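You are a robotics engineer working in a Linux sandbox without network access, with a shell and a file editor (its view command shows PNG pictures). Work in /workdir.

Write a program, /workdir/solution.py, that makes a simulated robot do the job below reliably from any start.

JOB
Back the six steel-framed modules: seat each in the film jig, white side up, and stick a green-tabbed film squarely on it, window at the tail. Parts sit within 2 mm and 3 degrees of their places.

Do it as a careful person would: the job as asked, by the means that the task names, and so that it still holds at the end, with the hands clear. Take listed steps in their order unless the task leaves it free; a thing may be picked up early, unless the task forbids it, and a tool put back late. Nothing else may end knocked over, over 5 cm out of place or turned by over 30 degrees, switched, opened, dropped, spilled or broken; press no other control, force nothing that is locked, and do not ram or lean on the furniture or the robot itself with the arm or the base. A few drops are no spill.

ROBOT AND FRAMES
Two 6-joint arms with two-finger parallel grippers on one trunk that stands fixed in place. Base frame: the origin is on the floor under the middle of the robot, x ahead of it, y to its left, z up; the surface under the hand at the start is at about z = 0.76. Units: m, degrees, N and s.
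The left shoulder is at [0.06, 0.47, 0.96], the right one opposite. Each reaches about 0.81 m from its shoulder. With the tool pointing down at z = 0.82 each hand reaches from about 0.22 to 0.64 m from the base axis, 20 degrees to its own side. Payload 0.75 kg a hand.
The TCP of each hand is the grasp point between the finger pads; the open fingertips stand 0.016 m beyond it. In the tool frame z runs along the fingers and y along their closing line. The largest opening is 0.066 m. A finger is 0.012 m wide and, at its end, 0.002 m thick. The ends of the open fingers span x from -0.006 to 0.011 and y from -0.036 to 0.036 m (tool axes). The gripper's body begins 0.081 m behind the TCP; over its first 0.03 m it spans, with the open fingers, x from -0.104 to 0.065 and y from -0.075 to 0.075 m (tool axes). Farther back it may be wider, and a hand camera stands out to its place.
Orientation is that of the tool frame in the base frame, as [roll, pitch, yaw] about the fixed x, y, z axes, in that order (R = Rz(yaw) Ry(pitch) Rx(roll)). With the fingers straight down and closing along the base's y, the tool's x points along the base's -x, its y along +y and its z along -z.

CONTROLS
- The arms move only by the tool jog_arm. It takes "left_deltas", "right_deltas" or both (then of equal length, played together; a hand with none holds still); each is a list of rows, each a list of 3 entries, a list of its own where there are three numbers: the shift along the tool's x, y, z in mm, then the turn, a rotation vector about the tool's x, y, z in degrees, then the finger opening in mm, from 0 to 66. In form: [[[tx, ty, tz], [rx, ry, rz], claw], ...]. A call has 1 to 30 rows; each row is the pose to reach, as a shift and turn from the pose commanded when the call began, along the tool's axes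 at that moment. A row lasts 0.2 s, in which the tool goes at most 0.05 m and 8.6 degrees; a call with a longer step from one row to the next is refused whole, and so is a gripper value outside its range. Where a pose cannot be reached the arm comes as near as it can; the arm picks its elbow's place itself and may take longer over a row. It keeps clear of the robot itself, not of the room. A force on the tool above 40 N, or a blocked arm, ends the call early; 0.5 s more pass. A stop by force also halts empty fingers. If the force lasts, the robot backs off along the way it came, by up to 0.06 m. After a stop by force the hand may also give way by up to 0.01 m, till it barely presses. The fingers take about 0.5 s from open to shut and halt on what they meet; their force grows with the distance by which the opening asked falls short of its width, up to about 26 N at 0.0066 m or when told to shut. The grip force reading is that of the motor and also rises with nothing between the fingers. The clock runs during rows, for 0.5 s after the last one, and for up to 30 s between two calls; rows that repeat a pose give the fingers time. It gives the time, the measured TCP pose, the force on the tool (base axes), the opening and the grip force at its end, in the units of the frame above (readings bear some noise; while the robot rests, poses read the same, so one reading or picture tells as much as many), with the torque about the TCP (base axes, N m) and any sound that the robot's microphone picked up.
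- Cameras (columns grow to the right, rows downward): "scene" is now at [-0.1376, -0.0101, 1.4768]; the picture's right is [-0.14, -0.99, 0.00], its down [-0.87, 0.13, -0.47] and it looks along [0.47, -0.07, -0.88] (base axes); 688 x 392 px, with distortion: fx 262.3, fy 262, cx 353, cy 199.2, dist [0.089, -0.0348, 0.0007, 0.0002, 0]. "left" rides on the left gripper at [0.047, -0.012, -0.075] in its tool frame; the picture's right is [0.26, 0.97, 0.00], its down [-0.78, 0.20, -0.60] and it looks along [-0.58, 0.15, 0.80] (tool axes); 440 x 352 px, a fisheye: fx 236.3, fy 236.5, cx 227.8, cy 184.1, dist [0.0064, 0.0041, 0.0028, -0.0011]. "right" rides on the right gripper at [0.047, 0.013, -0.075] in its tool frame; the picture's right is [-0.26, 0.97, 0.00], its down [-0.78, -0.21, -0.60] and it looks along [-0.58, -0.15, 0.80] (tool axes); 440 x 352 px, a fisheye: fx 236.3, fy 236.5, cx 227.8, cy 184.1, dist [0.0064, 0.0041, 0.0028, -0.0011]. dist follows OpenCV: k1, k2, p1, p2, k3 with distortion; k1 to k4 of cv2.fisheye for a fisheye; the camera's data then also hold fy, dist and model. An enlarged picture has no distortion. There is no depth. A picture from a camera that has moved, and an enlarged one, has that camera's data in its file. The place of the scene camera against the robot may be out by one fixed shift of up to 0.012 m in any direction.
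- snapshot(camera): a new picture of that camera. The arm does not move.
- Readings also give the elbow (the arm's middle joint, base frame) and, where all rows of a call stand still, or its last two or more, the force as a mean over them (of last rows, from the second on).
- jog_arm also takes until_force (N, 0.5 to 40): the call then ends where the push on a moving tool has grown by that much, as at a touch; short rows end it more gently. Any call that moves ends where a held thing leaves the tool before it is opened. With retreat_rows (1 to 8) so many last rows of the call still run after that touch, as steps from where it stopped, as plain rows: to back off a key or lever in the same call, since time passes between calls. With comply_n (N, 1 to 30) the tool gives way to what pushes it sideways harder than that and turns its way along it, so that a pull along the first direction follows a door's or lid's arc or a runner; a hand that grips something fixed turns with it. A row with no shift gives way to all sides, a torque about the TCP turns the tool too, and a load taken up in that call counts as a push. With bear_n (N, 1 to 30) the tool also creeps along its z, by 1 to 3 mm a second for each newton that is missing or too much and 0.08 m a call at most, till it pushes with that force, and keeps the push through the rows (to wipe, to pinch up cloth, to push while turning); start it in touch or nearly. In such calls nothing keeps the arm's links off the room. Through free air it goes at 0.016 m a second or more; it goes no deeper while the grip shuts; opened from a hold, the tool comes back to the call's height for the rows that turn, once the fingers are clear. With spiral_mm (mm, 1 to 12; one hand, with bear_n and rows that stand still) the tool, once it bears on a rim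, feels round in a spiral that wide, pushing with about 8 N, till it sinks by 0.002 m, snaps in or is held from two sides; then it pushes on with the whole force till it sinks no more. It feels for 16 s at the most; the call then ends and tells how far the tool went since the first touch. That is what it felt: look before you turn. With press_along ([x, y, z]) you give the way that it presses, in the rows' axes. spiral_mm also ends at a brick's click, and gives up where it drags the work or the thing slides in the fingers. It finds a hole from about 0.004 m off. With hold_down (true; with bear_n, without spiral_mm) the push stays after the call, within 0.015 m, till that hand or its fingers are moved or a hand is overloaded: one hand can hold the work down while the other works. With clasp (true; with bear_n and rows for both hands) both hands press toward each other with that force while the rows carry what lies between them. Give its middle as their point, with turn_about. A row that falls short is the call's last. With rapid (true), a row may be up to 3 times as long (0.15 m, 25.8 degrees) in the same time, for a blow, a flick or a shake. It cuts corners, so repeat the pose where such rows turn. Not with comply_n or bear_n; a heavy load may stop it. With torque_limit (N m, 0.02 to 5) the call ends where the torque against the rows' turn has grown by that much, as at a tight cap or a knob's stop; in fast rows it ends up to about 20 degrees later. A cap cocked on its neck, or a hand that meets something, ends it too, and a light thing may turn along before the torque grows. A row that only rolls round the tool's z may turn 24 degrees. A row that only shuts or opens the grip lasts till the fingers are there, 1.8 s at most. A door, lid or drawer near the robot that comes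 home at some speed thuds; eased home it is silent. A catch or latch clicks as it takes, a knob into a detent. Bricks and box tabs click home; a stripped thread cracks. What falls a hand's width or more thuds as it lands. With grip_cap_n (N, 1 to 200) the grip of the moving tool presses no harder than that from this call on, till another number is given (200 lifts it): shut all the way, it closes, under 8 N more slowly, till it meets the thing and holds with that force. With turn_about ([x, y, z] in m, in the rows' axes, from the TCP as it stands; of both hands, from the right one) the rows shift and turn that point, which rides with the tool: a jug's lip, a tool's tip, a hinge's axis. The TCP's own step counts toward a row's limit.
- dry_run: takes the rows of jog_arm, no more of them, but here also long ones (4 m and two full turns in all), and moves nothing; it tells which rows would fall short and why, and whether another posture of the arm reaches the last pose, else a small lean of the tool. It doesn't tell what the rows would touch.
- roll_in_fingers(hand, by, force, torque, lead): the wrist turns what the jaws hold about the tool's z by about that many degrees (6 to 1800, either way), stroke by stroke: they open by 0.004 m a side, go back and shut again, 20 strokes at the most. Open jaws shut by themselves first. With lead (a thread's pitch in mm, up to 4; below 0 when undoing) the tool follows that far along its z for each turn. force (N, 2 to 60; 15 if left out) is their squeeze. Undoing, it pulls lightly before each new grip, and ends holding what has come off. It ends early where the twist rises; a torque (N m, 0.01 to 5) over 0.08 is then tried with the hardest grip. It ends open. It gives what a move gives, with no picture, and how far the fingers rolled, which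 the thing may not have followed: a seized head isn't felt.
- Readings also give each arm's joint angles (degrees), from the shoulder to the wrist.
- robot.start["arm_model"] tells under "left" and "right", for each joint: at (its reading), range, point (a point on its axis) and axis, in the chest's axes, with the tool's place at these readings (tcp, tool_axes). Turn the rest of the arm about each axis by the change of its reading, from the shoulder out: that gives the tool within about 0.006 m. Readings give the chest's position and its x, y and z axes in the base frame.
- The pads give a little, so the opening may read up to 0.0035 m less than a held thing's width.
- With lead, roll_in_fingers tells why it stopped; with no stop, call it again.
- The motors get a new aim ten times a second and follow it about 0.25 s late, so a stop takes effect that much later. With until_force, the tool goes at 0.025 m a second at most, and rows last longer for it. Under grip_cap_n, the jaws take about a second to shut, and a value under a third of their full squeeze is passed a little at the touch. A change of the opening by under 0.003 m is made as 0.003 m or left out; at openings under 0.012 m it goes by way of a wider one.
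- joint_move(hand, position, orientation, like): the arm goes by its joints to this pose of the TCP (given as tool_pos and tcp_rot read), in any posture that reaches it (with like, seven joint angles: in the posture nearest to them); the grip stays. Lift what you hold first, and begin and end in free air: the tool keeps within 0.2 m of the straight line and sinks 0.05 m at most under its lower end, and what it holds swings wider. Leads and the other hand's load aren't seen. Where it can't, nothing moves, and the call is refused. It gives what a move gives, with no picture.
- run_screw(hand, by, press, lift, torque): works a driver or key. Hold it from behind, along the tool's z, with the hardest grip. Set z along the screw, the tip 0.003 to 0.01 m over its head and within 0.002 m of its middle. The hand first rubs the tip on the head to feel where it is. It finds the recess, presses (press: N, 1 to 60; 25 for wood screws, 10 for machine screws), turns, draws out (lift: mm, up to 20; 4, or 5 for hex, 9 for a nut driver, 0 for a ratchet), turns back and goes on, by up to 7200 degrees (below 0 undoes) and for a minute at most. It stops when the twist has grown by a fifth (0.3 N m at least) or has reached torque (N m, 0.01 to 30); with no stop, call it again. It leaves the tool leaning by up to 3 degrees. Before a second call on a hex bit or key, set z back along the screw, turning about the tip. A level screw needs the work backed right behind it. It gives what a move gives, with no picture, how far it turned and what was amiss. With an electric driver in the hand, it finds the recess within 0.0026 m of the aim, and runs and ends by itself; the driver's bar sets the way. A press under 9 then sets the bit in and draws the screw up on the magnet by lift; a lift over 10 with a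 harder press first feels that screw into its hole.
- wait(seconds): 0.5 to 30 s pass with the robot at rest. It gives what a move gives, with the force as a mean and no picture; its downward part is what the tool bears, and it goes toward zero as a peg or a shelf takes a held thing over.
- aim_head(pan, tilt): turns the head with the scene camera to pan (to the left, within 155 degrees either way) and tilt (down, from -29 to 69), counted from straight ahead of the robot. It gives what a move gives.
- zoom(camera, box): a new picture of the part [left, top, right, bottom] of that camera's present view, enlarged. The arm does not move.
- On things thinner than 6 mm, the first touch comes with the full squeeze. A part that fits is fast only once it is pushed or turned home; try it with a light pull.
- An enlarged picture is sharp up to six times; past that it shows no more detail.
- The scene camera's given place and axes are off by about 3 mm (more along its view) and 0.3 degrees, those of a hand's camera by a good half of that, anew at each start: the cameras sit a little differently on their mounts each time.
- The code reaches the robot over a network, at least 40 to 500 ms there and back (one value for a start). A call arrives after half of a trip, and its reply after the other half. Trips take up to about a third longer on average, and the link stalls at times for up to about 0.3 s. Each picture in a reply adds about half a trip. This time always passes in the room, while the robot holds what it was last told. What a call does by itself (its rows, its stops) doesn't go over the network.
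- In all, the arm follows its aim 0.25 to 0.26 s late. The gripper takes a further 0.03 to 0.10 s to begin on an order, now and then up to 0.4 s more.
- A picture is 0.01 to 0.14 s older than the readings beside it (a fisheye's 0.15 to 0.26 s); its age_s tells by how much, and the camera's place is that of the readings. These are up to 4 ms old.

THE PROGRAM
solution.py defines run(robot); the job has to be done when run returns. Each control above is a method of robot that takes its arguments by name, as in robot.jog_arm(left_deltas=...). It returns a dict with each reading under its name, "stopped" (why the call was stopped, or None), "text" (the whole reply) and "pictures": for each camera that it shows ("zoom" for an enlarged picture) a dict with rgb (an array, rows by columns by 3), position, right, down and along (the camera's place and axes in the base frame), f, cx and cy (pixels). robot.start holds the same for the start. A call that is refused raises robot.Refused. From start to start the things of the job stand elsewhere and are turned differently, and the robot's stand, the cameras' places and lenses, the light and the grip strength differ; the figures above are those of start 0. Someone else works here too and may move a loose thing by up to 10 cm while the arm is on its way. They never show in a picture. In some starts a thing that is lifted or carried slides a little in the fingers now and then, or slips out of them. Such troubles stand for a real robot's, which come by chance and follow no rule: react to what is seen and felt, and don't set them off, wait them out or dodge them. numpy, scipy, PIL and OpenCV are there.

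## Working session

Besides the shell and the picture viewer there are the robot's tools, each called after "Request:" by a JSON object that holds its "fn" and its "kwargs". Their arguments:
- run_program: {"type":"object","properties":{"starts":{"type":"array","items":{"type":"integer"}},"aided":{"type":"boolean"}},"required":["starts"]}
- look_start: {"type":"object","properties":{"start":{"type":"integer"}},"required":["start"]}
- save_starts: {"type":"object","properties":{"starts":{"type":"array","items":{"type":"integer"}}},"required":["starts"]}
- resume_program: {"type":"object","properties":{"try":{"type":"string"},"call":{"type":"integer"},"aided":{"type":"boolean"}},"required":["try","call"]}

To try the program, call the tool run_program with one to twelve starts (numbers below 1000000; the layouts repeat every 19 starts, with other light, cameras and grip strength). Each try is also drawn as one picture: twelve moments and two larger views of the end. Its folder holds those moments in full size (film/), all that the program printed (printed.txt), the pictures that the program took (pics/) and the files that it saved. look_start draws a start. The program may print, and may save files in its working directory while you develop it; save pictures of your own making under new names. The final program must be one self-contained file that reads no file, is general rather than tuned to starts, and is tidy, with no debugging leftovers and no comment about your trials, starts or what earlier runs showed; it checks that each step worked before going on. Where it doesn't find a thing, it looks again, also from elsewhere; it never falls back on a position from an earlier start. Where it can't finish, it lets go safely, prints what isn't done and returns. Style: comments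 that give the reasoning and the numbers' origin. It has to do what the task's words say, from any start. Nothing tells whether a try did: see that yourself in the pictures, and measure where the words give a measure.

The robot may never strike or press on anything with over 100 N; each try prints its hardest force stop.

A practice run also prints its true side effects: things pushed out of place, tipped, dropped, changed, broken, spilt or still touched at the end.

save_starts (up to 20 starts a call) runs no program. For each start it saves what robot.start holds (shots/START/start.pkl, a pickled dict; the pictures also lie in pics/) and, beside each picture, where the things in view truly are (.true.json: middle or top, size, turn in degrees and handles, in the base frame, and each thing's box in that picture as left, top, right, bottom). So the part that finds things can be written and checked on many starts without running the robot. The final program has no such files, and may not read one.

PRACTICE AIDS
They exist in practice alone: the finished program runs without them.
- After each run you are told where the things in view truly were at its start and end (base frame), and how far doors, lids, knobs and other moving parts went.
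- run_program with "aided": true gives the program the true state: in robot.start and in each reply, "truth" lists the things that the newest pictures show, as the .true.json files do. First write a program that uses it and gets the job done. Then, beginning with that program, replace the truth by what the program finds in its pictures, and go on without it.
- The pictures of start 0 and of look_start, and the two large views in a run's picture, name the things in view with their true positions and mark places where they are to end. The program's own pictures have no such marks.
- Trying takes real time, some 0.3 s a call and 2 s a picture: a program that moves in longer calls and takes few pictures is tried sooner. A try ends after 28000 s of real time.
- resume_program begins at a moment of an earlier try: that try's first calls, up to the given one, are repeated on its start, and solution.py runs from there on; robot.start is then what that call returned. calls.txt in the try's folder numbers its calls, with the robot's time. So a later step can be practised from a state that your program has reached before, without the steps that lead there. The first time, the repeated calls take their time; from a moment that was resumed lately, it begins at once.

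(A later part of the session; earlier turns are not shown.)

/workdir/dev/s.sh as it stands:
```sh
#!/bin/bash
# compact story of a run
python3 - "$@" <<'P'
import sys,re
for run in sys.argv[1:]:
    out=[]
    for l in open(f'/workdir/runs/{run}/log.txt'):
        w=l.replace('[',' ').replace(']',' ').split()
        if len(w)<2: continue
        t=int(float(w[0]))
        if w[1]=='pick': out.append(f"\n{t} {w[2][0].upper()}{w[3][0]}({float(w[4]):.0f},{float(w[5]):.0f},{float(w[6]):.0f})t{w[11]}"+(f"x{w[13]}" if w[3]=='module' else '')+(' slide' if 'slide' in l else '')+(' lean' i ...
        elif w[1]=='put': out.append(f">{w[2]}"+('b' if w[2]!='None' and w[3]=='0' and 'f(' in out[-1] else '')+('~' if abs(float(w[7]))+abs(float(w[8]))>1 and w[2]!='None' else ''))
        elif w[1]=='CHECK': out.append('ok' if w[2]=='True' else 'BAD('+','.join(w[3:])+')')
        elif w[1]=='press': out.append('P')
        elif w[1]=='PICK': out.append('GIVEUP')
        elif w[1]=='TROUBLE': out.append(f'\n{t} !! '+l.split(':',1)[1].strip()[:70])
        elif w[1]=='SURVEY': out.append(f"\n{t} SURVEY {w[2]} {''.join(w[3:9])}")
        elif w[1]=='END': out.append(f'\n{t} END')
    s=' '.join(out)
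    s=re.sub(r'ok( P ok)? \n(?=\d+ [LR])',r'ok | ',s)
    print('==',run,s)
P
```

Request:
{"fn": "run_program", "kwargs": {"starts": [59,57,62,63,64,65]}}

```text
start 59: the program ran to its end; ended at 1041 s after 951 calls; force stops 0; side effects: none; picture: runs/037_start59/film.png
truly, at the start (base frame, m): steel-framed module middle [0.512, 0.331, 0.779], turned -5.0 degrees; green-tabbed film middle [0.524, -0.259, 0.784], turned 0.0 degrees; steel-framed module middle [0.51, 0.247, 0.779], turned -4.0 degrees; green-tabbed film middle [0.524, -0.322, 0.784], turned 0.0 degrees; steel-framed module middle [0.508, 0.164, 0.779], turned 1.0 degrees; green-tabbed film middle [0.509, -0.47, 0.769], turned -46.0 degrees; steel-framed module middle [0.619, 0.341, 0.779], turned 179.0 degrees; green-tabbed film middle [0.612, -0.259, 0.784], turned 0.0 degrees; steel-framed module middle [0.617, 0.257, 0.779], turned 175.0 degrees; green-tabbed film middle [0.612, -0.322, 0.784], turned 0.0 degrees; steel-framed module middle [0.615, 0.173, 0.779], turned 178.0 degrees; green-tabbed film middle [0.611, -0.44, 0.779], turned -91.0 degrees; module holder middle [0.564, 0.252, 0.768], turned -92.0 degrees
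truly, at the end (base frame, m): steel-framed module middle [0.624, -0.056, 0.784], turned 0.0 degrees; green-tabbed film middle [0.613, 0.038, 0.795], turned 0.0 degrees; steel-framed module middle [0.625, -0.144, 0.784], turned 0.0 degrees; green-tabbed film middle [0.508, 0.038, 0.795], turned 0.0 degrees; steel-framed module middle [0.624, 0.032, 0.784], turned 0.0 degrees; green-tabbed film middle [0.508, -0.049, 0.795], turned 0.0 degrees; steel-framed module middle [0.518, -0.144, 0.784], turned 0.0 degrees; green-tabbed film middle [0.614, -0.05, 0.795], turned 0.0 degrees; steel-framed module middle [0.518, -0.056, 0.784], turned 0.0 degrees; green-tabbed film middle [0.614, -0.138, 0.795], turned 0.0 degrees; steel-framed module middle [0.518, 0.032, 0.784], turned 0.0 degrees; green-tabbed film middle [0.508, -0.138, 0.795], turned 0.0 degrees; spent liner middle [0.6, 0.541, 0.761], its own corners [[0.676, 0.424, 0.762], [0.692, 0.646, 0.763], [0.524, 0.658, 0.76], [0.508, 0.436, 0.765]], 100% lying open; spent liner middle [0.609, 0.529, 0.761], its own corners [[0.608, 0.39, 0.763], [0.744, 0.565, 0.762], [0.61, 0.667, 0.77], [0.475, 0.492, 0.76]], 100% lying open; module holder middle [0.564, 0.252, 0.768], turned -92.0 degrees; spent liner middle [0.625, 0.515, 0.76], its own corners [[0.663, 0.382, 0.76], [0.743, 0.589, 0.761], [0.586, 0.649, 0.761], [0.507, 0.442, 0.76]], 100% lying open
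truly, parts that move: tweezer leaf turns from 5 (shut) to 0 (open) degrees: 5 at the start, 5 to 5 on the way, 5 at the end
a module is held fast; looking again
All six modules are seated and backed.

start 57: the program ran to its end; ended at 1109 s after 819 calls; force stops 0; side effects: none; picture: runs/037_start57/film.png
truly, at the start (base frame, m): steel-framed module middle [0.344, 0.325, 0.779], turned -1.0 degrees; green-tabbed film middle [0.361, -0.214, 0.783], turned -136.0 degrees; steel-framed module middle [0.347, 0.241, 0.779], turned 0.0 degrees; green-tabbed film middle [0.374, -0.322, 0.784], turned 0.0 degrees; steel-framed module middle [0.351, 0.158, 0.779], turned 5.0 degrees; green-tabbed film middle [0.318, -0.408, 0.784], turned -146.0 degrees; steel-framed module middle [0.45, 0.342, 0.779], turned -177.0 degrees; green-tabbed film middle [0.462, -0.259, 0.784], turned 0.0 degrees; steel-framed module middle [0.453, 0.258, 0.779], turned 179.0 degrees; green-tabbed film middle [0.519, -0.352, 0.784], turned 118.0 degrees; steel-framed module middle [0.457, 0.174, 0.779], turned -178.0 degrees; green-tabbed film middle [0.463, -0.463, 0.777], turned -65.0 degrees; module holder middle [0.4, 0.25, 0.768], turned -88.0 degrees; gel pick-up stick middle [0.582, 0.105, 0.822], turned 90.0 degrees; fresh backing film middle [0.561, 0.185, 0.761], turned 88.0 degrees; tweezer leaf middle [0.582, -0.028, 0.767], turned to 5.0 degrees (shut 5.0, open 0.0)
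truly, at the end (base frame, m): steel-framed module middle [0.368, -0.144, 0.784], turned 0.0 degrees; green-tabbed film middle [0.358, -0.051, 0.795], turned 0.0 degrees; steel-framed module middle [0.474, -0.056, 0.784], turned 0.0 degrees; green-tabbed film middle [0.463, -0.05, 0.795], turned 0.0 degrees; steel-framed module middle [0.474, -0.144, 0.784], turned 0.0 degrees; green-tabbed film middle [0.358, 0.038, 0.795], turned 0.0 degrees; steel-framed module middle [0.368, 0.032, 0.784], turned 0.0 degrees; green-tabbed film middle [0.465, 0.038, 0.795], turned 0.0 degrees; steel-framed module middle [0.475, 0.032, 0.784], turned 1.0 degrees; green-tabbed film middle [0.358, -0.138, 0.795], turned 0.0 degrees; steel-framed module middle [0.368, -0.056, 0.784], turned 0.0 degrees; green-tabbed film middle [0.464, -0.138, 0.795], turned 0.0 degrees; spent liner middle [0.45, 0.541, 0.761], its own corners [[0.526, 0.424, 0.762], [0.542, 0.645, 0.763], [0.374, 0.657, 0.76], [0.358, 0.436, 0.765]], 100% lying open; spent liner middle [0.459, 0.529, 0.761], its own corners [[0.458, 0.389, 0.763], [0.594, 0.565, 0.762], [0.461, 0.667, 0.77], [0.325, 0.492, 0.76]], 100% lying open; spent liner middle [0.475, 0.515, 0.76], its own corners [[0.514, 0.381, 0.76], [0.593, 0.588, 0.761], [0.436, 0.649, 0.761], [0.357, 0.441, 0.76]], 100% lying open; module holder middle [0.4, 0.25, 0.768], turned -88.0 degrees
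truly, parts that move: tweezer leaf turns from 5 (shut) to 0 (open) degrees: 5 at the start, 5 to 5 on the way, 5 at the end
stopped in row 23 (left hand): the held thing left the tool; the commanded pose is now the measured one; looking again
All six modules are seated and backed.

start 62: the program ran to its end; ended at 922 s after 801 calls; force stops 0; side effects: none; picture: runs/037_start62/film.png
truly, at the start (base frame, m): steel-framed module middle [0.392, 0.32, 0.779], turned 0.0 degrees; green-tabbed film middle [0.424, -0.259, 0.784], turned 0.0 degrees; steel-framed module middle [0.398, 0.236, 0.779], turned 2.0 degrees; green-tabbed film middle [0.424, -0.322, 0.784], turned 0.0 degrees; steel-framed module middle [0.404, 0.153, 0.779], turned 6.0 degrees; green-tabbed film middle [0.424, -0.385, 0.784], turned 0.0 degrees; steel-framed module middle [0.498, 0.339, 0.779], turned -176.0 degrees; green-tabbed film middle [0.572, -0.197, 0.783], turned 132.0 degrees; steel-framed module middle [0.503, 0.256, 0.779], turned -180.0 degrees; green-tabbed film middle [0.512, -0.322, 0.784], turned 0.0 degrees; steel-framed module middle [0.508, 0.172, 0.779], turned -177.0 degrees; green-tabbed film middle [0.512, -0.385, 0.784], turned 0.0 degrees; module holder middle [0.451, 0.246, 0.768], turned -86.0 degrees; tweezer leaf middle [0.632, -0.028, 0.767], turned to 5.0 degrees (shut 5.0, open 0.0); gel pick-up stick middle [0.632, 0.105, 0.822], turned 90.0 degrees; plastic tweezers middle [0.632, -0.022, 0.762], turned 90.0 degrees
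truly, at the end (base frame, m): steel-framed module middle [0.418, 0.032, 0.784], turned 0.0 degrees; green-tabbed film middle [0.407, -0.05, 0.795], turned 0.0 degrees; steel-framed module middle [0.418, -0.144, 0.784], turned 0.0 degrees; green-tabbed film middle [0.514, 0.038, 0.795], turned 0.0 degrees; steel-framed module middle [0.418, -0.056, 0.784], turned 0.0 degrees; green-tabbed film middle [0.407, 0.038, 0.795], turned 0.0 degrees; steel-framed module middle [0.524, 0.032, 0.784], turned 0.0 degrees; green-tabbed film middle [0.408, -0.138, 0.795], turned 0.0 degrees; steel-framed module middle [0.524, -0.144, 0.784], turned 0.0 degrees; green-tabbed film middle [0.514, -0.05, 0.795], turned 0.0 degrees; steel-framed module middle [0.524, -0.056, 0.784], turned 0.0 degrees; green-tabbed film middle [0.513, -0.139, 0.795], turned 0.0 degrees; spent liner middle [0.5, 0.541, 0.761], its own corners [[0.576, 0.424, 0.762], [0.592, 0.645, 0.763], [0.424, 0.657, 0.76], [0.408, 0.436, 0.765]], 100% lying open; spent liner middle [0.509, 0.529, 0.761], its own corners [[0.508, 0.389, 0.763], [0.644, 0.565, 0.762], [0.511, 0.667, 0.77], [0.375, 0.492, 0.76]], 100% lying open; spent liner middle [0.525, 0.515, 0.76], its own corners [[0.564, 0.381, 0.76], [0.643, 0.588, 0.761], [0.486, 0.649, 0.761], [0.407, 0.441, 0.76]], 100% lying open; module holder middle [0.451, 0.246, 0.768], turned -86.0 degrees
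truly, parts that move: tweezer leaf turns from 5 (shut) to 0 (open) degrees: 5 at the start, 5 to 5 on the way, 5 at the end
a film is held fast; looking again
All six modules are seated and backed.

start 63: the program ran to its end; ended at 1165 s after 806 calls; force stops 0; side effects: none; picture: runs/037_start63/film.png
truly, at the start (base frame, m): steel-framed module middle [0.411, 0.323, 0.779], turned -5.0 degrees; green-tabbed film middle [0.424, -0.259, 0.784], turned 0.0 degrees; steel-framed module middle [0.408, 0.24, 0.779], turned -4.0 degrees; green-tabbed film middle [0.424, -0.322, 0.784], turned 0.0 degrees; steel-framed module middle [0.407, 0.156, 0.779], turned 1.0 degrees; green-tabbed film middle [0.386, -0.45, 0.783], turned 88.0 degrees; steel-framed module middle [0.517, 0.333, 0.779], turned 179.0 degrees; green-tabbed film middle [0.512, -0.259, 0.784], turned 0.0 degrees; steel-framed module middle [0.515, 0.25, 0.779], turned 175.0 degrees; green-tabbed film middle [0.512, -0.322, 0.784], turned 0.0 degrees; steel-framed module middle [0.513, 0.165, 0.779], turned 178.0 degrees; green-tabbed film middle [0.575, -0.442, 0.783], turned -37.0 degrees; module holder middle [0.462, 0.245, 0.768], turned -92.0 degrees; gel pick-up stick middle [0.632, 0.105, 0.822], turned 90.0 degrees; fresh backing film middle [0.611, 0.185, 0.761], turned 88.0 degrees; picker stand middle [0.632, 0.105, 0.777], turned 90.0 degrees
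truly, at the end (base frame, m): steel-framed module middle [0.418, 0.032, 0.784], turned 0.0 degrees; green-tabbed film middle [0.409, -0.05, 0.795], turned 0.0 degrees; steel-framed module middle [0.524, -0.144, 0.784], turned 0.0 degrees; green-tabbed film middle [0.407, -0.138, 0.795], turned -1.0 degrees; steel-framed module middle [0.418, -0.056, 0.784], turned 0.0 degrees; green-tabbed film middle [0.408, 0.038, 0.795], turned 0.0 degrees; steel-framed module middle [0.524, 0.032, 0.784], turned 0.0 degrees; green-tabbed film middle [0.515, -0.137, 0.795], turned 0.0 degrees; steel-framed module middle [0.418, -0.144, 0.784], turned 0.0 degrees; green-tabbed film middle [0.513, 0.038, 0.795], turned 0.0 degrees; steel-framed module middle [0.524, -0.056, 0.784], turned 0.0 degrees; green-tabbed film middle [0.514, -0.049, 0.795], turned 0.0 degrees; spent liner middle [0.5, 0.541, 0.761], its own corners [[0.576, 0.424, 0.762], [0.592, 0.645, 0.763], [0.424, 0.657, 0.76], [0.408, 0.436, 0.765]], 100% lying open; spent liner middle [0.509, 0.529, 0.761], its own corners [[0.508, 0.389, 0.763], [0.644, 0.565, 0.762], [0.511, 0.667, 0.77], [0.375, 0.492, 0.76]], 100% lying open; spent liner middle [0.525, 0.515, 0.76], its own corners [[0.564, 0.381, 0.76], [0.643, 0.588, 0.761], [0.486, 0.649, 0.761], [0.407, 0.441, 0.76]], 100% lying open; module holder middle [0.462, 0.245, 0.768], turned -92.0 degrees
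truly, parts that move: tweezer leaf turns from 5 (shut) to 0 (open) degrees: 5 at the start, 5 to 5 on the way, 5 at the end
the module can't be put down as it is held; looking again
All six modules are seated and backed.

start 64: the program ran to its end; ended at 1130 s after 910 calls; force stops 0; side effects: none; picture: runs/037_start64/film.png
truly, at the start (base frame, m): steel-framed module middle [0.447, 0.462, 0.779], turned -5.0 degrees; green-tabbed film middle [0.431, -0.052, 0.783], turned 9.0 degrees; steel-framed module middle [0.445, 0.379, 0.779], turned -4.0 degrees; green-tabbed film middle [0.474, -0.172, 0.784], turned 0.0 degrees; steel-framed module middle [0.443, 0.295, 0.779], turned 1.0 degrees; green-tabbed film middle [0.469, -0.264, 0.784], turned 92.0 degrees; steel-framed module middle [0.554, 0.471, 0.779], turned 179.0 degrees; green-tabbed film middle [0.62, -0.053, 0.783], turned 48.0 degrees; steel-framed module middle [0.552, 0.388, 0.779], turned 175.0 degrees; green-tabbed film middle [0.562, -0.172, 0.784], turned 0.0 degrees; steel-framed module middle [0.549, 0.304, 0.779], turned 178.0 degrees; green-tabbed film middle [0.562, -0.235, 0.784], turned 0.0 degrees; module holder middle [0.498, 0.383, 0.768], turned -92.0 degrees; gel pick-up stick middle [0.682, 0.255, 0.822], turned 90.0 degrees; fresh backing film middle [0.661, 0.335, 0.761], turned 88.0 degrees; fresh backing film middle [0.664, 0.407, 0.761], turned 88.0 degrees
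truly, at the end (base frame, m): steel-framed module middle [0.574, 0.006, 0.784], turned 0.0 degrees; green-tabbed film middle [0.457, 0.188, 0.795], turned 0.0 degrees; steel-framed module middle [0.468, 0.006, 0.784], turned 0.0 degrees; green-tabbed film middle [0.564, 0.1, 0.795], turned 0.0 degrees; steel-framed module middle [0.468, 0.182, 0.784], turned 0.0 degrees; green-tabbed film middle [0.564, 0.012, 0.795], turned 0.0 degrees; steel-framed module middle [0.573, 0.094, 0.784], turned 0.0 degrees; green-tabbed film middle [0.565, 0.188, 0.795], turned 0.0 degrees; steel-framed module middle [0.574, 0.182, 0.784], turned 1.0 degrees; green-tabbed film middle [0.458, 0.1, 0.795], turned 0.0 degrees; steel-framed module middle [0.468, 0.094, 0.784], turned 0.0 degrees; green-tabbed film middle [0.457, 0.013, 0.795], turned 0.0 degrees; module holder middle [0.498, 0.383, 0.768], turned -92.0 degrees; spent liner middle [0.559, 0.679, 0.761], its own corners [[0.558, 0.54, 0.763], [0.694, 0.715, 0.762], [0.56, 0.817, 0.77], [0.425, 0.642, 0.76]], 100% lying open; spent liner middle [0.55, 0.691, 0.761], its own corners [[0.626, 0.574, 0.762], [0.642, 0.795, 0.763], [0.474, 0.808, 0.76], [0.458, 0.586, 0.765]], 100% lying open; spent liner middle [0.575, 0.665, 0.76], its own corners [[0.613, 0.532, 0.76], [0.693, 0.739, 0.761], [0.536, 0.799, 0.761], [0.457, 0.592, 0.76]], 100% lying open
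truly, parts that move: tweezer leaf turns from 5 (shut) to 0 (open) degrees: 5 at the start, 5 to 5 on the way, 5 at the end
stopped in row 7 (left hand): the held thing left the tool; the commanded pose is now the measured one; looking again
All six modules are seated and backed.

start 65: the program ran to its end; ended at 1006 s after 660 calls; force stops 0; side effects: none; picture: runs/037_start65/film.png
truly, at the start (base frame, m): steel-framed module middle [0.36, 0.415, 0.779], turned -5.0 degrees; green-tabbed film middle [0.358, -0.13, 0.784], turned -76.0 degrees; steel-framed module middle [0.358, 0.331, 0.779], turned -3.0 degrees; green-tabbed film middle [0.374, -0.222, 0.784], turned 0.0 degrees; steel-framed module middle [0.357, 0.248, 0.779], turned 1.0 degrees; green-tabbed film middle [0.363, -0.34, 0.783], turned 116.0 degrees; steel-framed module middle [0.466, 0.426, 0.779], turned 179.0 degrees; green-tabbed film middle [0.48, -0.116, 0.784], turned 15.0 degrees; steel-framed module middle [0.465, 0.342, 0.779], turned 176.0 degrees; green-tabbed film middle [0.492, -0.236, 0.784], turned 0.0 degrees; steel-framed module middle [0.463, 0.258, 0.779], turned 178.0 degrees; green-tabbed film middle [0.511, -0.326, 0.783], turned -163.0 degrees; module holder middle [0.412, 0.337, 0.768], turned -91.0 degrees; gel pick-up stick middle [0.582, 0.205, 0.822], turned 90.0 degrees; fresh backing film middle [0.561, 0.285, 0.761], turned 88.0 degrees; picker stand middle [0.582, 0.205, 0.777], turned 90.0 degrees
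truly, at the end (base frame, m): steel-framed module middle [0.368, 0.132, 0.784], turned 0.0 degrees; green-tabbed film middle [0.358, 0.05, 0.795], turned 0.0 degrees; steel-framed module middle [0.368, 0.044, 0.784], turned 0.0 degrees; green-tabbed film middle [0.358, -0.038, 0.795], turned 0.0 degrees; steel-framed module middle [0.474, -0.044, 0.784], turned 0.0 degrees; green-tabbed film middle [0.357, 0.139, 0.795], turned 0.0 degrees; steel-framed module middle [0.368, -0.044, 0.784], turned 0.0 degrees; green-tabbed film middle [0.464, 0.138, 0.795], turned 0.0 degrees; steel-framed module middle [0.474, 0.044, 0.784], turned 0.0 degrees; green-tabbed film middle [0.464, 0.05, 0.795], turned 0.0 degrees; steel-framed module middle [0.474, 0.132, 0.784], turned 0.0 degrees; green-tabbed film middle [0.464, -0.038, 0.795], turned 0.0 degrees; module holder middle [0.412, 0.337, 0.768], turned -91.0 degrees; spent liner middle [0.459, 0.629, 0.761], its own corners [[0.458, 0.49, 0.763], [0.594, 0.665, 0.762], [0.46, 0.767, 0.77], [0.325, 0.592, 0.76]], 100% lying open; spent liner middle [0.475, 0.615, 0.76], its own corners [[0.513, 0.481, 0.76], [0.593, 0.689, 0.761], [0.436, 0.749, 0.761], [0.357, 0.542, 0.76]], 100% lying open; spent liner middle [0.45, 0.641, 0.761], its own corners [[0.526, 0.524, 0.762], [0.542, 0.745, 0.763], [0.374, 0.758, 0.76], [0.358, 0.536, 0.765]], 100% lying open
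truly, parts that move: tweezer leaf turns from 5 (shut) to 0 (open) degrees: 5 at the start, 5 to 5 on the way, 5 at the end
All six modules are seated and backed.
```

```bash
cd /workdir; dev/s.sh $(cd runs; ls -d 037*); grep -h ALIGN runs/037_*/log.txt | awk '{print $3}' | sort | uniq -c; grep -h calibrate runs/037*/log.txt | cut -c1-80; python3 dev/t14.py $(cd runs; ls -d 037*) | tail -8
```

```text
== 037_start57 
3 SURVEY 12 (0,0,0,0,0,0) 
3 SURVEY 12 (0,0,0,0,0,0) 
62 Lm(345,160,782)t10x7 >2 ok | 129 Rm(362,35,784)t20x8 >3 ok | 191 Lm(474,166,779)t10x7 >2 
219 !! stopped in row 23 (left hand): the held thing left the tool; the comma 
229 SURVEY 12 (0,0,0,1,0,0) 
229 Lm(431,108,777)t20x8 >1 ok | 300 Lm(470,249,779)t20x8 >5 ok | 352 Lm(343,244,782)t10x2 >2 ok | 417 Rm(363,35,785)t27x10 >4 ok | 479 Lm(340,328,781)t10x2 >2 ok | 530 Rf(467,-262,774)t27 >5 ok | 608 Rf(379,-325,774)t20 >4 ok | 660 Rf(462,-461,774)t10 >3 ok | 721 Rf(366,-218,774)t10 slide >1 ok | 786 Rm(363,35,785)t27x10 >0 ok | 848 Lm(466,333,780)t27x10 >2 ok | 907 Rf(323,-412,774)t20 slide >2 ok | 1022 Rf(524,-356,774)t20 slide >0 ok P ok 
1107 SURVEY 12 (2,2,2,2,2,2) 
1107 END
== 037_start59 
3 SURVEY 12 (0,0,0,0,0,0) 
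3 SURVEY 12 (0,0,0,0,0,0) 
63 Lm(497,172,780)t45x1 >5 ok | 100 Lm(497,255,782)t20x8 >2 ok | 144 Rm(505,40,785)t45x14 
177 !! a module is held fast 
190 SURVEY 12 (0,0,1,0,0,1) 
190 Rm(505,40,785)t45x14 >3 ok | 244 Lm(500,339,781)t20x8 >2 ok | 283 Lm(627,336,780)t-0x5 >None 
329 Lm(498,171,780)t40x12 >1~ ok | 375 Rm(505,-48,785)t20x8 >0 ok | 417 Rm(505,40,785)t45x14 >4 ok | 473 Lm(624,168,779)t20x1 >None 
516 Lm(498,256,780)t20x8 >2 ok | 570 Rf(521,-258,775)t20 >1b 
613 Lf(506,-49,782)t50 >5 ok | 673 Lm(627,253,778)t-10x2 >None 
716 Lm(497,172,780)t40x12 >1~ ok | 760 Rf(608,-257,776)t40 >4 ok | 809 Rf(609,-321,774)t20 >3 ok | 854 Rf(520,-320,776)t27 >2 ok | 927 Rf(499,-464,768)t10 >1 ok | 977 Rf(604,-434,774)t-0 >0 ok P ok 
1040 SURVEY 12 (2,2,2,2,2,2) 
1040 END
== 037_start62 
3 SURVEY 12 (0,0,0,0,0,0) 
3 SURVEY 12 (0,0,0,0,0,0) 
55 Lm(396,163,782)t27x10 >1 ok | 106 Lm(524,171,778)t-0x5 >2 ok | 168 Rm(412,43,785)t27x10 >4 ok | 220 Lm(392,247,781)t10x7 >2 ok | 275 Rm(412,43,785)t27x10 >0 ok | 325 Lm(519,255,779)t10x7 >2 ok | 370 Lm(516,340,777)t27x10 >5 ok | 432 Rf(575,-192,774)t20 slide 
461 !! a film is held fast 
472 SURVEY 12 (1,1,1,0,1,1) 
472 Rf(580,-196,776)t34 slide >0 ok | 549 Rm(412,43,785)t27x10 >3 ok | 599 Lm(390,333,777)t-0x5 >2 ok | 641 Rf(427,-254,774)t10 >1 ok | 684 Rf(516,-318,774)t20 >4 ok | 727 Rf(426,-316,776)t34 >5 ok | 798 Rf(516,-381,774)t20 >3 ok | 849 Rf(425,-379,777)t20 >2 ok P ok 
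921 SURVEY 12 (2,2,2,2,2,2) 
921 END
== 037_start63 
3 SURVEY 12 (0,0,0,0,0,0) 
3 SURVEY 12 (0,0,0,0,0,0) 
69 Lm(393,166,780)t27x10 >1 ok | 117 Lm(519,163,780)t-0x5 >2 ok | 185 Rm(404,41,786)t27x10 >4 ok | 252 Lm(523,247,778)t10x7 >2 ok | 320 Rm(403,42,784)t27x10 >0 ok | 383 Lm(523,330,780)t20x14 >5 
417 !! the module can't be put down as it is held 
448 SURVEY 12 (1,1,0,0,1,0) 
448 Lm(521,163,782)t-20x8 >5 ok | 505 Lm(394,250,782)t-0x5 >2 ok | 579 Rm(403,41,785)t27x10 >3 ok | 644 Lm(396,333,782)t-0x5 >2 ok | 700 Rf(507,-256,775)t20 >3 ok | 761 Rf(418,-255,776)t10 >1 ok | 829 Rf(419,-318,775)t10 >0 ok | 894 Rf(507,-319,774)t34 >5 ok | 989 Rf(380,-446,775)t20 slide >2 ok | 1085 Rf(567,-437,777)t20 slide >4 ok P ok 
1163 SURVEY 12 (2,2,2,2,2,2) 
1163 END
== 037_start64 
3 SURVEY 12 (0,0,0,0,0,0) 
3 SURVEY 12 (0,0,0,0,0,0) 
67 Lm(436,305,783)t10x2 >2 ok | 101 Lm(569,387,779)t10x7 >5 ok | 172 Lm(565,303,779)t-0x5 >1 ok | 224 Lm(572,471,778)t20x8 >4 ok | 296 Lf(436,-47,774)t20 slide >2 
335 !! stopped in row 7 (left hand): the held thing left the tool; the comman 
347 SURVEY 12 (0,1,1,0,1,1) 
347 Lf(399,-42,773)t-10 >2 ok | 443 Rf(479,-167,776)t10 >None 
486 Lf(480,-111,774)t40 >4 ok | 546 Lm(440,390,782)t-10x7 >0 ok | 603 Rf(568,-167,774)t34 >1 ok | 699 Rf(566,-230,776)t20 >0 ok | 779 Rf(621,-49,788)t10 slide lean >None 
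839 Lm(446,477,777)t-0x5 >None 
880 Lm(436,303,779)t40x7 >3 ok | 933 Lf(479,-110,775)t40 >5 ok | 1010 Rf(475,-259,774)t34 >3 ok P ok 
1129 SURVEY 12 (2,2,2,2,2,2) 
1129 END
== 037_start65 
3 SURVEY 12 (0,0,0,0,0,0) 
3 SURVEY 12 (0,0,0,0,0,0) 
69 Lm(475,257,778)t10x2 >5 ok | 141 Lm(347,259,781)t27x4 GIVEUP 
159 Lm(347,258,780)t40x18 >3 ok | 202 Lm(351,344,777)t10x2 >1 ok | 261 Lm(475,340,780)t10x7 >4 ok | 317 Lm(353,429,776)t20x1 >2 ok | 368 Lm(479,426,777)t10x7 >0 ok | 445 Rf(376,-217,774)t10 >0 ok | 522 Lf(480,-111,775)t40 slide >5 ok | 608 Rf(363,-335,776)t27 slide >2 ok | 702 Rf(493,-231,775)t27 slide >4 ok | 796 Rf(359,-125,774)t10 slide >1 ok | 919 Rf(512,-321,775)t20 slide >3 ok P ok 
1004 SURVEY 12 (2,2,2,2,2,2) 
1004 END
    103 True
  28.2    calibrate left 0.95 False [ 0.7  1.4  1.9 -0.  -0.   0. ] o007
  30.9    calibrate left 0.91 True [ 0.7  1.4  2.  -0.  -0.   0. ] o008
  49.2    calibrate right 0.89 False [ 1.6 -2.1 -1.1 -0.   0.  -0. ] o010
  52.2    calibrate right 0.78 True [ 1.7 -2.2 -1.  -0.   0.   0. ] o011
  28.8    calibrate left 0.91 False [ 1.2 -0.9  1.1  0.   0.  -0. ] o007
  31.1    calibrate left 0.88 True [ 1.1 -0.9  1.1 -0.   0.  -0.1] o008
  51.7    calibrate right 0.94 False [-1.4 -0.5 -1.2 -0.   0.   0. ] o010
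  54.0    calibrate right 0.95 True [-1.4 -0.5 -1.2 -0.   0.   0. ] o011
  24.2    calibrate left 0.95 False [ 0.4  1.6 -0.1 -0.   0.  -0. ] o007
  26.5    calibrate left 0.95 True [ 0.3  1.6 -0.1 -0.   0.  -0. ] o008
  43.2    calibrate right 0.66 False [-1.3 -0.9 -3.7 -0.   0.  -0. ] o010
  45.1    calibrate right 0.81 True [-1.2 -0.9 -3.6 -0.  -0.   0. ] o011
  31.7    calibrate left 0.88 False [-1.2  0.6  2.1  0.   0.  -0.1] o007
  35.1    calibrate left 0.89 True [-1.2  0.5  2.2  0.   0.  -0.1] o008
  54.1    calibrate right 0.80 False [ 1.1 -0.8 -0.4 -0.  -0.   0.1] o010
  57.1    calibrate right 0.74 True [ 1.1 -0.8 -0.3 -0.  -0.   0.1] o011
  24.9    calibrate left 0.88 False [-0.5  2.2 -4.6 -0.   0.  -0. ] o007
  27.6    calibrate left 0.82 True [-0.5  2.1 -4.4 -0.   0.  -0. ] o008
  48.8    calibrate right 0.96 False [ 0.3  0.5 -1.1  0.  -0.   0. ] o010
  51.1    calibrate right 0.91 True [ 0.3  0.6 -1.1  0.  -0.   0.1] o011
  29.6    calibrate left 0.80 False [ 2.1  1.4 -2.8 -0.   0.  -0.1] o007
  32.8    calibrate left 0.77 True [ 2.1  1.3 -2.7 -0.   0.  -0.1] o008
  52.0    calibrate right 0.89 False [-1.2 -1.  -1.3 -0.   0.  -0. ] o010
  56.3    calibrate right 0.89 True [-1.2 -1.1 -1.1 -0.   0.  -0. ] o011Traceback (most recent call last):
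  File "/workdir/dev/t14.py", line 17, in <module>
    rows.append((run[4:],cur['t'],side[0],tilt,cur['nest'],cur['lean'],len(cur['lines']),len(T),np.array(T[-1]),np.array(nums(l)[1:])))
                                                                                                         ~^^^^
IndexError: list index out of range
```

View /workdir/runs/037_start63/film.png

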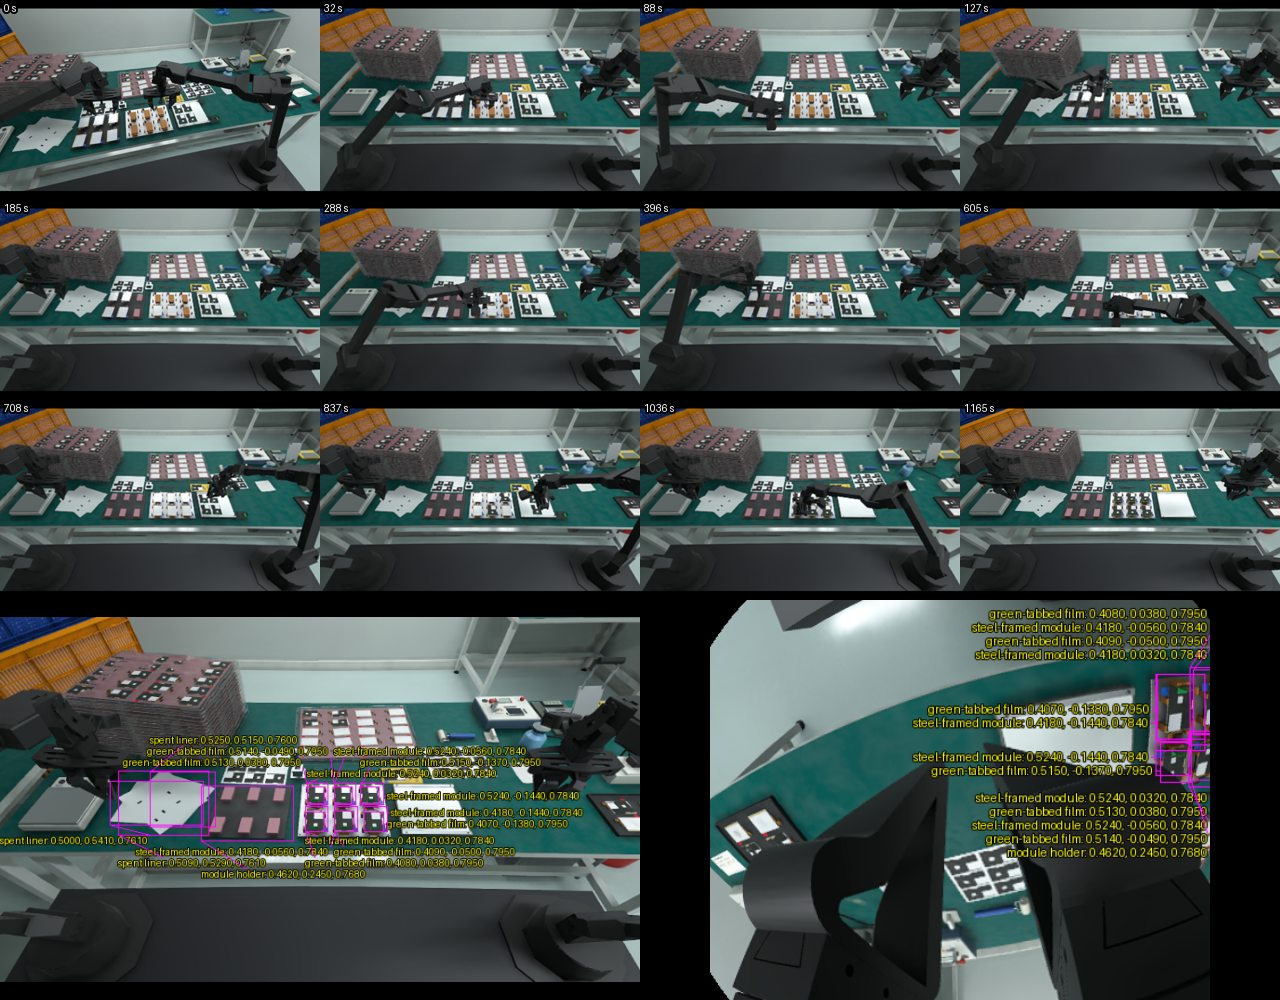

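```bash
cd /workdir && awk '$1>=160 && $1<=178' runs/037_start59/log.txt | cut -c1-190; echo; awk '$1>=395 && $1<=425' runs/037_start63/log.txt | cut -c1-190; echo; awk '$1>=318 && $1<=348' runs/037_start64/log.txt | grep -v "lies\|   module\|   film" | cut -c1-190;  echo; awk '$1>=445 && $1<=462' runs/037_start62/log.txt | cut -c1-190
```

```text
 161.7       line T [-0.9 -1.1 -2.3] turn 0.2 F [ -9.4 -13.9   4.9]
 168.1       grip 45 58.1 28.3 F [0.2 4.1 5.3]
 170.2       line T [ -0.5  -0.3 -11.7] turn 0.3 F [ 14.4  19.5 -17.4]
 171.4       line T [-0.4 -0.2  0.1] turn 0.6 F [-4.9 -7.4 -0.1]
 173.3       grip 66.0 66.0 0.0 F [ -6.8 -11.    1.6]
 175.3       line T [ 0.3 -0.1 -0.9] turn 0.3 F [ 8.7 15.  -7.1]
 177.2       line   [-1.4 -0.2  1.4] turn 0.5 F [-1.4 -1.9 -3.4]
 177.2 TROUBLE <run_path>.Trouble: a module is held fast

 396.5       line T [-1.   0.1 -1.2] turn 0.3 F [-7.8  2.6  2.7]
 399.1       grip 45 53.9 28.7 F [-5.4  1.4  3.1]
 401.8       line T [-1.1  0.5 -2.5] turn 0.4 F [ 7.3 -1.3 -6.1]
 403.9       line   [-0.2  0.2 -1.3] turn 0.2 F [11.  -3.6 -5.5]
 403.9     held 0.61 992 m0.69 w 53.9 28.2 slip [ 0.4  0.1  0.2 -0.2  0.6  0. ] 
 403.9  put 5 0 [509.4  41.3 785.    0.    0.   -0.2]
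 417.9       travel left [ 515.3   41.1  837.2 -179.9  -20.4   -0.3] [-1.4 -0.1 -1.3] q [-47.1  22.7  32.5  12.3  65.8 127.8]
 417.9     held 0.59 1089 m0.58 w 53.9 28.8 slip [-0.5 -0.1  1.   1.6 -3.3 -0.3] 
 417.9     jig True 0.58 344 tip moved [-1.2 -0.5  0.8] [ 0.5  0.1 -0. ] o050
 417.9 TROUBLE <run_path>.Trouble: the module can't be put down as it is held
 420.9       line   [ 0.1  0.3 -0.3] turn 1.0 F [ 17.2 -18.8  -1.4]
 424.6       travel left [525.3 162.5 811.2 178.5 -17.1  -1.6] [-1.6  1.6 -3.8] q [-35.1  37.7  66.8   6.9  44.6 139.5]

 320.9       line T [-0.1 -0.5  0. ] turn 0.6 F [-2.7  3.9  3.5]
 323.3       grip 0 0.0 20.9 F [-3.1  5.6  2.2]
 326.6       line T [-1.6 -3.5  0.7] turn 1.9 F [ 11.7 -18.3  -7.7]
 328.4       line T [-3.4 -4.1  1.6] turn 2.3 F [-1.8  0.  -3.4]
 330.5       line T [-1.1  0.3 -6.9] turn 1.5 F [  6.7 -11.  -13.5]
 332.2       line   [ -1.4   1.4 -10.3] turn 1.4 F [  6.6 -10.  -13.8]
 332.2     held 0.86 693 m0.60 w 3.2 21.9 slip [ -3.3  -7.8  -5.2   2.5   9.  -12.1] o044
 332.2  put 2 1 [463.4 192.9 785.    0.    0.   -0. ]
 335.4    STOP stopped in row 7 (left hand): the held thing left the tool; the commanded pose is now the measured one DRY every row is in reach
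 335.4 TROUBLE <run_path>.Trouble: stopped in row 7 (left hand): the held thing left the tool; the commanded pose is now the measured one
 337.6       line   [ 1.6 -2.9 12.4] turn 2.5 F [ 1.5 -2.  -5.9]
 346.2       travel left [ 307.4  459.5 1031.8  176.4    0.3  177.1] [ 0.5 -0.2  3.6] q [ -3.9 102.  106.9  -1.1  83.4  -3.7]
 347.2 SURVEY 12 (0, 1, 1, 0, 1, 1) spots [12, 48] cpu 4.6 jig [516.3 104.9 782.    0.    0.   -0. ] tall [array([ 794.6, -335.6,  845. ]), array([ 802.8, -576. ,  845. ]), array([ 768.3, -5
 347.2  pick left film [398.9 -41.9 772.6  -3.6 -11.9  17.5] tilt -10 x -35  

 445.6       line T [-0.7 -0.4 -0.7] turn 0.5 F [-5.5 -3.8  3.5]
 447.4       grip 0 0.0 30.1 F [-3.7 -2.6  3. ]
 450.3       line T [-8.9 -4.4 -7.2] turn 2.2 F [-26.9 -12.4   7.5]
 452.1       line T [-8.3 -4.9 -7. ] turn 1.7 F [-10.4  -6.3  -2.5]
 454.2       line T [-1.8 -1.6 -7.9] turn 0.5 F [ 11.4   4.8 -10.2]
 455.6       line T [ 0.1 -1.4  2.6] turn 0.4 F [-4.2 -3.7  7.9]
 457.5       grip 16 16.0 0.1 F [-0.9 -0.1  3.7]
 459.5       line T [-0.5 -0.1 -1.1] turn 0.0 F [10.7  4.8 -6. ]
 461.4       line   [ 0.  -0.1 -1.2] turn 0.6 F [11.9  5.  -4.9]
 461.4 TROUBLE <run_path>.Trouble: a film is held fast
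```

```bash
cd /workdir && cat dev/x2.py; dev/s.sh 030_start48 030_start57 | cut -c1-420
```

```text
# experiment: films let go with an offset
def experiment(robot):
    job=Job(robot); job.park(); assert job.overview.find_jig(); b=job.bench; b.set_jig(job.overview.jig,job.overview.tall); job.survey()
    for h in job.hands: job.use(h).prepare()
    def hop(kind,nest,off=(0,0)):
        T=b.seat(nest)@pose((off[0]*MM,off[1]*MM,0)); pl=Place(T,nest=nest,level=KINDS.index(kind))
        st=min((Place(p.pose,p) for p in b.loose() if p.kind is kind and not (kind is FILM and b.pinned(p))),key=lambda s:job.planner.best_grasp(s,pl)[0])
        try: job.move(st,pl)
        except Trouble as t: print('  ',t)
        st.part.nest=nest
        print(kind.name,nest,off,'->',tw(twist_between(b.seat(nest),st.part.pose)),'t',NOW[0]); return st.part
    for n in (0,1,2): hop(MODULE,n)
    for n,off in ((0,(0,2.8)),(2,(-2.8,0)),(1,(0,-2.8))): hop(FILM,n,off)
    job.park(); v=job.overview.look_at_jig(b.jig)
_run=experiment
== 030_start48 
3 SURVEY 12 (0,0,0,0,0,0) 
3 SURVEY 12 (0,0,0,0,0,0) 
54 Lm(531,200,778)t10x7 >5 ok | 97 Lm(402,194,782)t34x11 >4 ok | 131 Lm(529,285,777)t10x7 >1 ok | 189 Rm(412,-7,784)t20x8 >0 ok | 242 Lm(526,369,777)t20x8 >1 ok | 294 Rm(413,-7,786)t20x8 >3 BAD(-0.7,-0.1,0.1,2.8,0.,0.1) 
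329 !! the module in nest 4 does not seem to be seated 
343 SURVEY 12 (1,0,0,1,1,1) 
343 Lm(400,278,781)t-0x5 >1 ok | 384 Lm(399,364,778)t10x2 >2 ok | 434 Rf(512,-177,774)t10 >0 ok | 496 Rf(429,-278,775)t45 >5 BAD(0.1,-0.5,1.6,-0.8,-0.8,-0.3) 
532 !! the film in nest 6 does not seem to be seated 
544 SURVEY 12 (2,1,1,1,1,2) P ok | 577 Rf(482,-393,772)t10 >3 BAD(2.,1.5,4.3,8.3,-1.2,0.5) 
638 !! the film in nest 4 does not seem to be seated 
649 SURVEY 12 (2,1,1,1,1,2) 
649 Rf(522,-93,788)t27 >4 BAD(2.,0.6,5.7,3.6,-0.4,0.2) 
707 !! the film in nest 5 does not seem to be seated 
719 SURVEY 11 (2,1,1,0,1,2) 
719 Rf(524,-6,788)t40 >None 
766 Rf(463,-260,792)t40 >4 BAD(-0.1,-2.7,7.,-3.3,-0.2,0.9) 
820 !! the film in nest 5 does not seem to be seated 
831 SURVEY 11 (2,1,1,0,1,2) 
831 Rf(520,-9,788)t-20 >None 
878 Rf(460,-220,778)t10 >1 BAD(1.7,0.9,6.,3.8,0.,0.4) 
955 !! the film in nest 2 does not seem to be seated 
967 SURVEY 11 (2,0,1,0,1,2) 
967 Rm(518,-6,785)t34x11 >3 ok | 1011 Rf(546,-262,774)t-0 slide >3 ok | 1075 Rf(372,-363,774)t27 slide >2 ok P ok 
1166 SURVEY 11 (2,0,2,2,0,2) 
1222 END
== 030_start57 
3 SURVEY 12 (0,0,0,0,0,0) 
3 SURVEY 12 (0,0,0,0,0,0) 
56 Lm(345,160,782)t10x7 >2 ok | 116 Rm(363,35,786)t20x8 >4 ok | 176 Lm(474,166,778)t10x7 >5 ok | 224 Lm(343,244,781)t10x2 >2 ok | 293 Rm(363,35,785)t20x8 >3 ok | 355 Lm(471,250,779)t20x8 >1 ok | 398 Lm(341,329,779)t10x2 >2 ok | 459 Rf(467,-262,774)t27 >5 ok | 540 Rf(378,-325,774)t20 >4 ok | 596 Rf(462,-461,774)t10 >3 ok | 655 Rf(366,-218,774)t10 slide >1 ok | 720 Rm(364,35,785)t20x8 >0 ok | 783 Lm(467,333,780)t10x7 >
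899 !! the film in nest 3 does not seem to be seated 
912 SURVEY 12 (1,2,0,2,2,2) 
912 Rf(364,32,787)t10 >None 
964 Lm(364,36,786)t10x7 
976 !! a module is not where it was seen 
991 SURVEY 11 (1,2,0,2,2,2) 
991 Rf(381,-268,775)t10 >0 BAD(1.2,-3.,4.1,0.5,-0.3,-0.) 
1066 !! the film in nest 1 does not seem to be seated 
1076 SURVEY 11 (0,2,0,2,2,2) 
1076 Rf(364,-144,788)t10 >None 
1123 Rm(364,-140,787)t10x2 >0 BAD(0.4,0.2,3.9,1.,0.2,0.) 
1178 !! the module in nest 1 does not seem to be seated 
1188 SURVEY 11 (0,2,0,2,2,2) 
1188 Rm(364,-141,787)t10x7 >0 BAD(-0.4,-0.4,3.4,0.1,-0.1,0.) 
1240 !! the module in nest 1 does not seem to be seated 
1255 SURVEY 11 (1,2,0,2,2,2) 
1255 Rf(377,-268,774)t10 >0 BAD(-1.1,0.6,3.8,0.2,0.2,0.) 
1327 !! the film in nest 1 does not seem to be seated 
1337 SURVEY 11 (2,2,0,2,2,2) P BAD(-1.4,0.4,3.8,0.,0.4,0.) 
1361 !! the film in nest 1 does not seem to be seated 
1371 SURVEY 11 (1,2,0,2,2,2) 
1371 Rf(364,-141,784)t27 >None 
1421 Rf(377,-266,774)t27 >0 BAD(-1.2,0.5,3.9,0.2,0.1,0.2) 
1488 !! the film in nest 1 does not seem to be seated 
1498 SURVEY 11 (2,2,0,2,2,2) P BAD(-1.1,0.5,3.7,-0.1,0.9,0.1) 
1522 !! the film in nest 1 does not seem to be seated 
1532 SURVEY 11 (2,2,0,2,2,2) 
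1593 END
```

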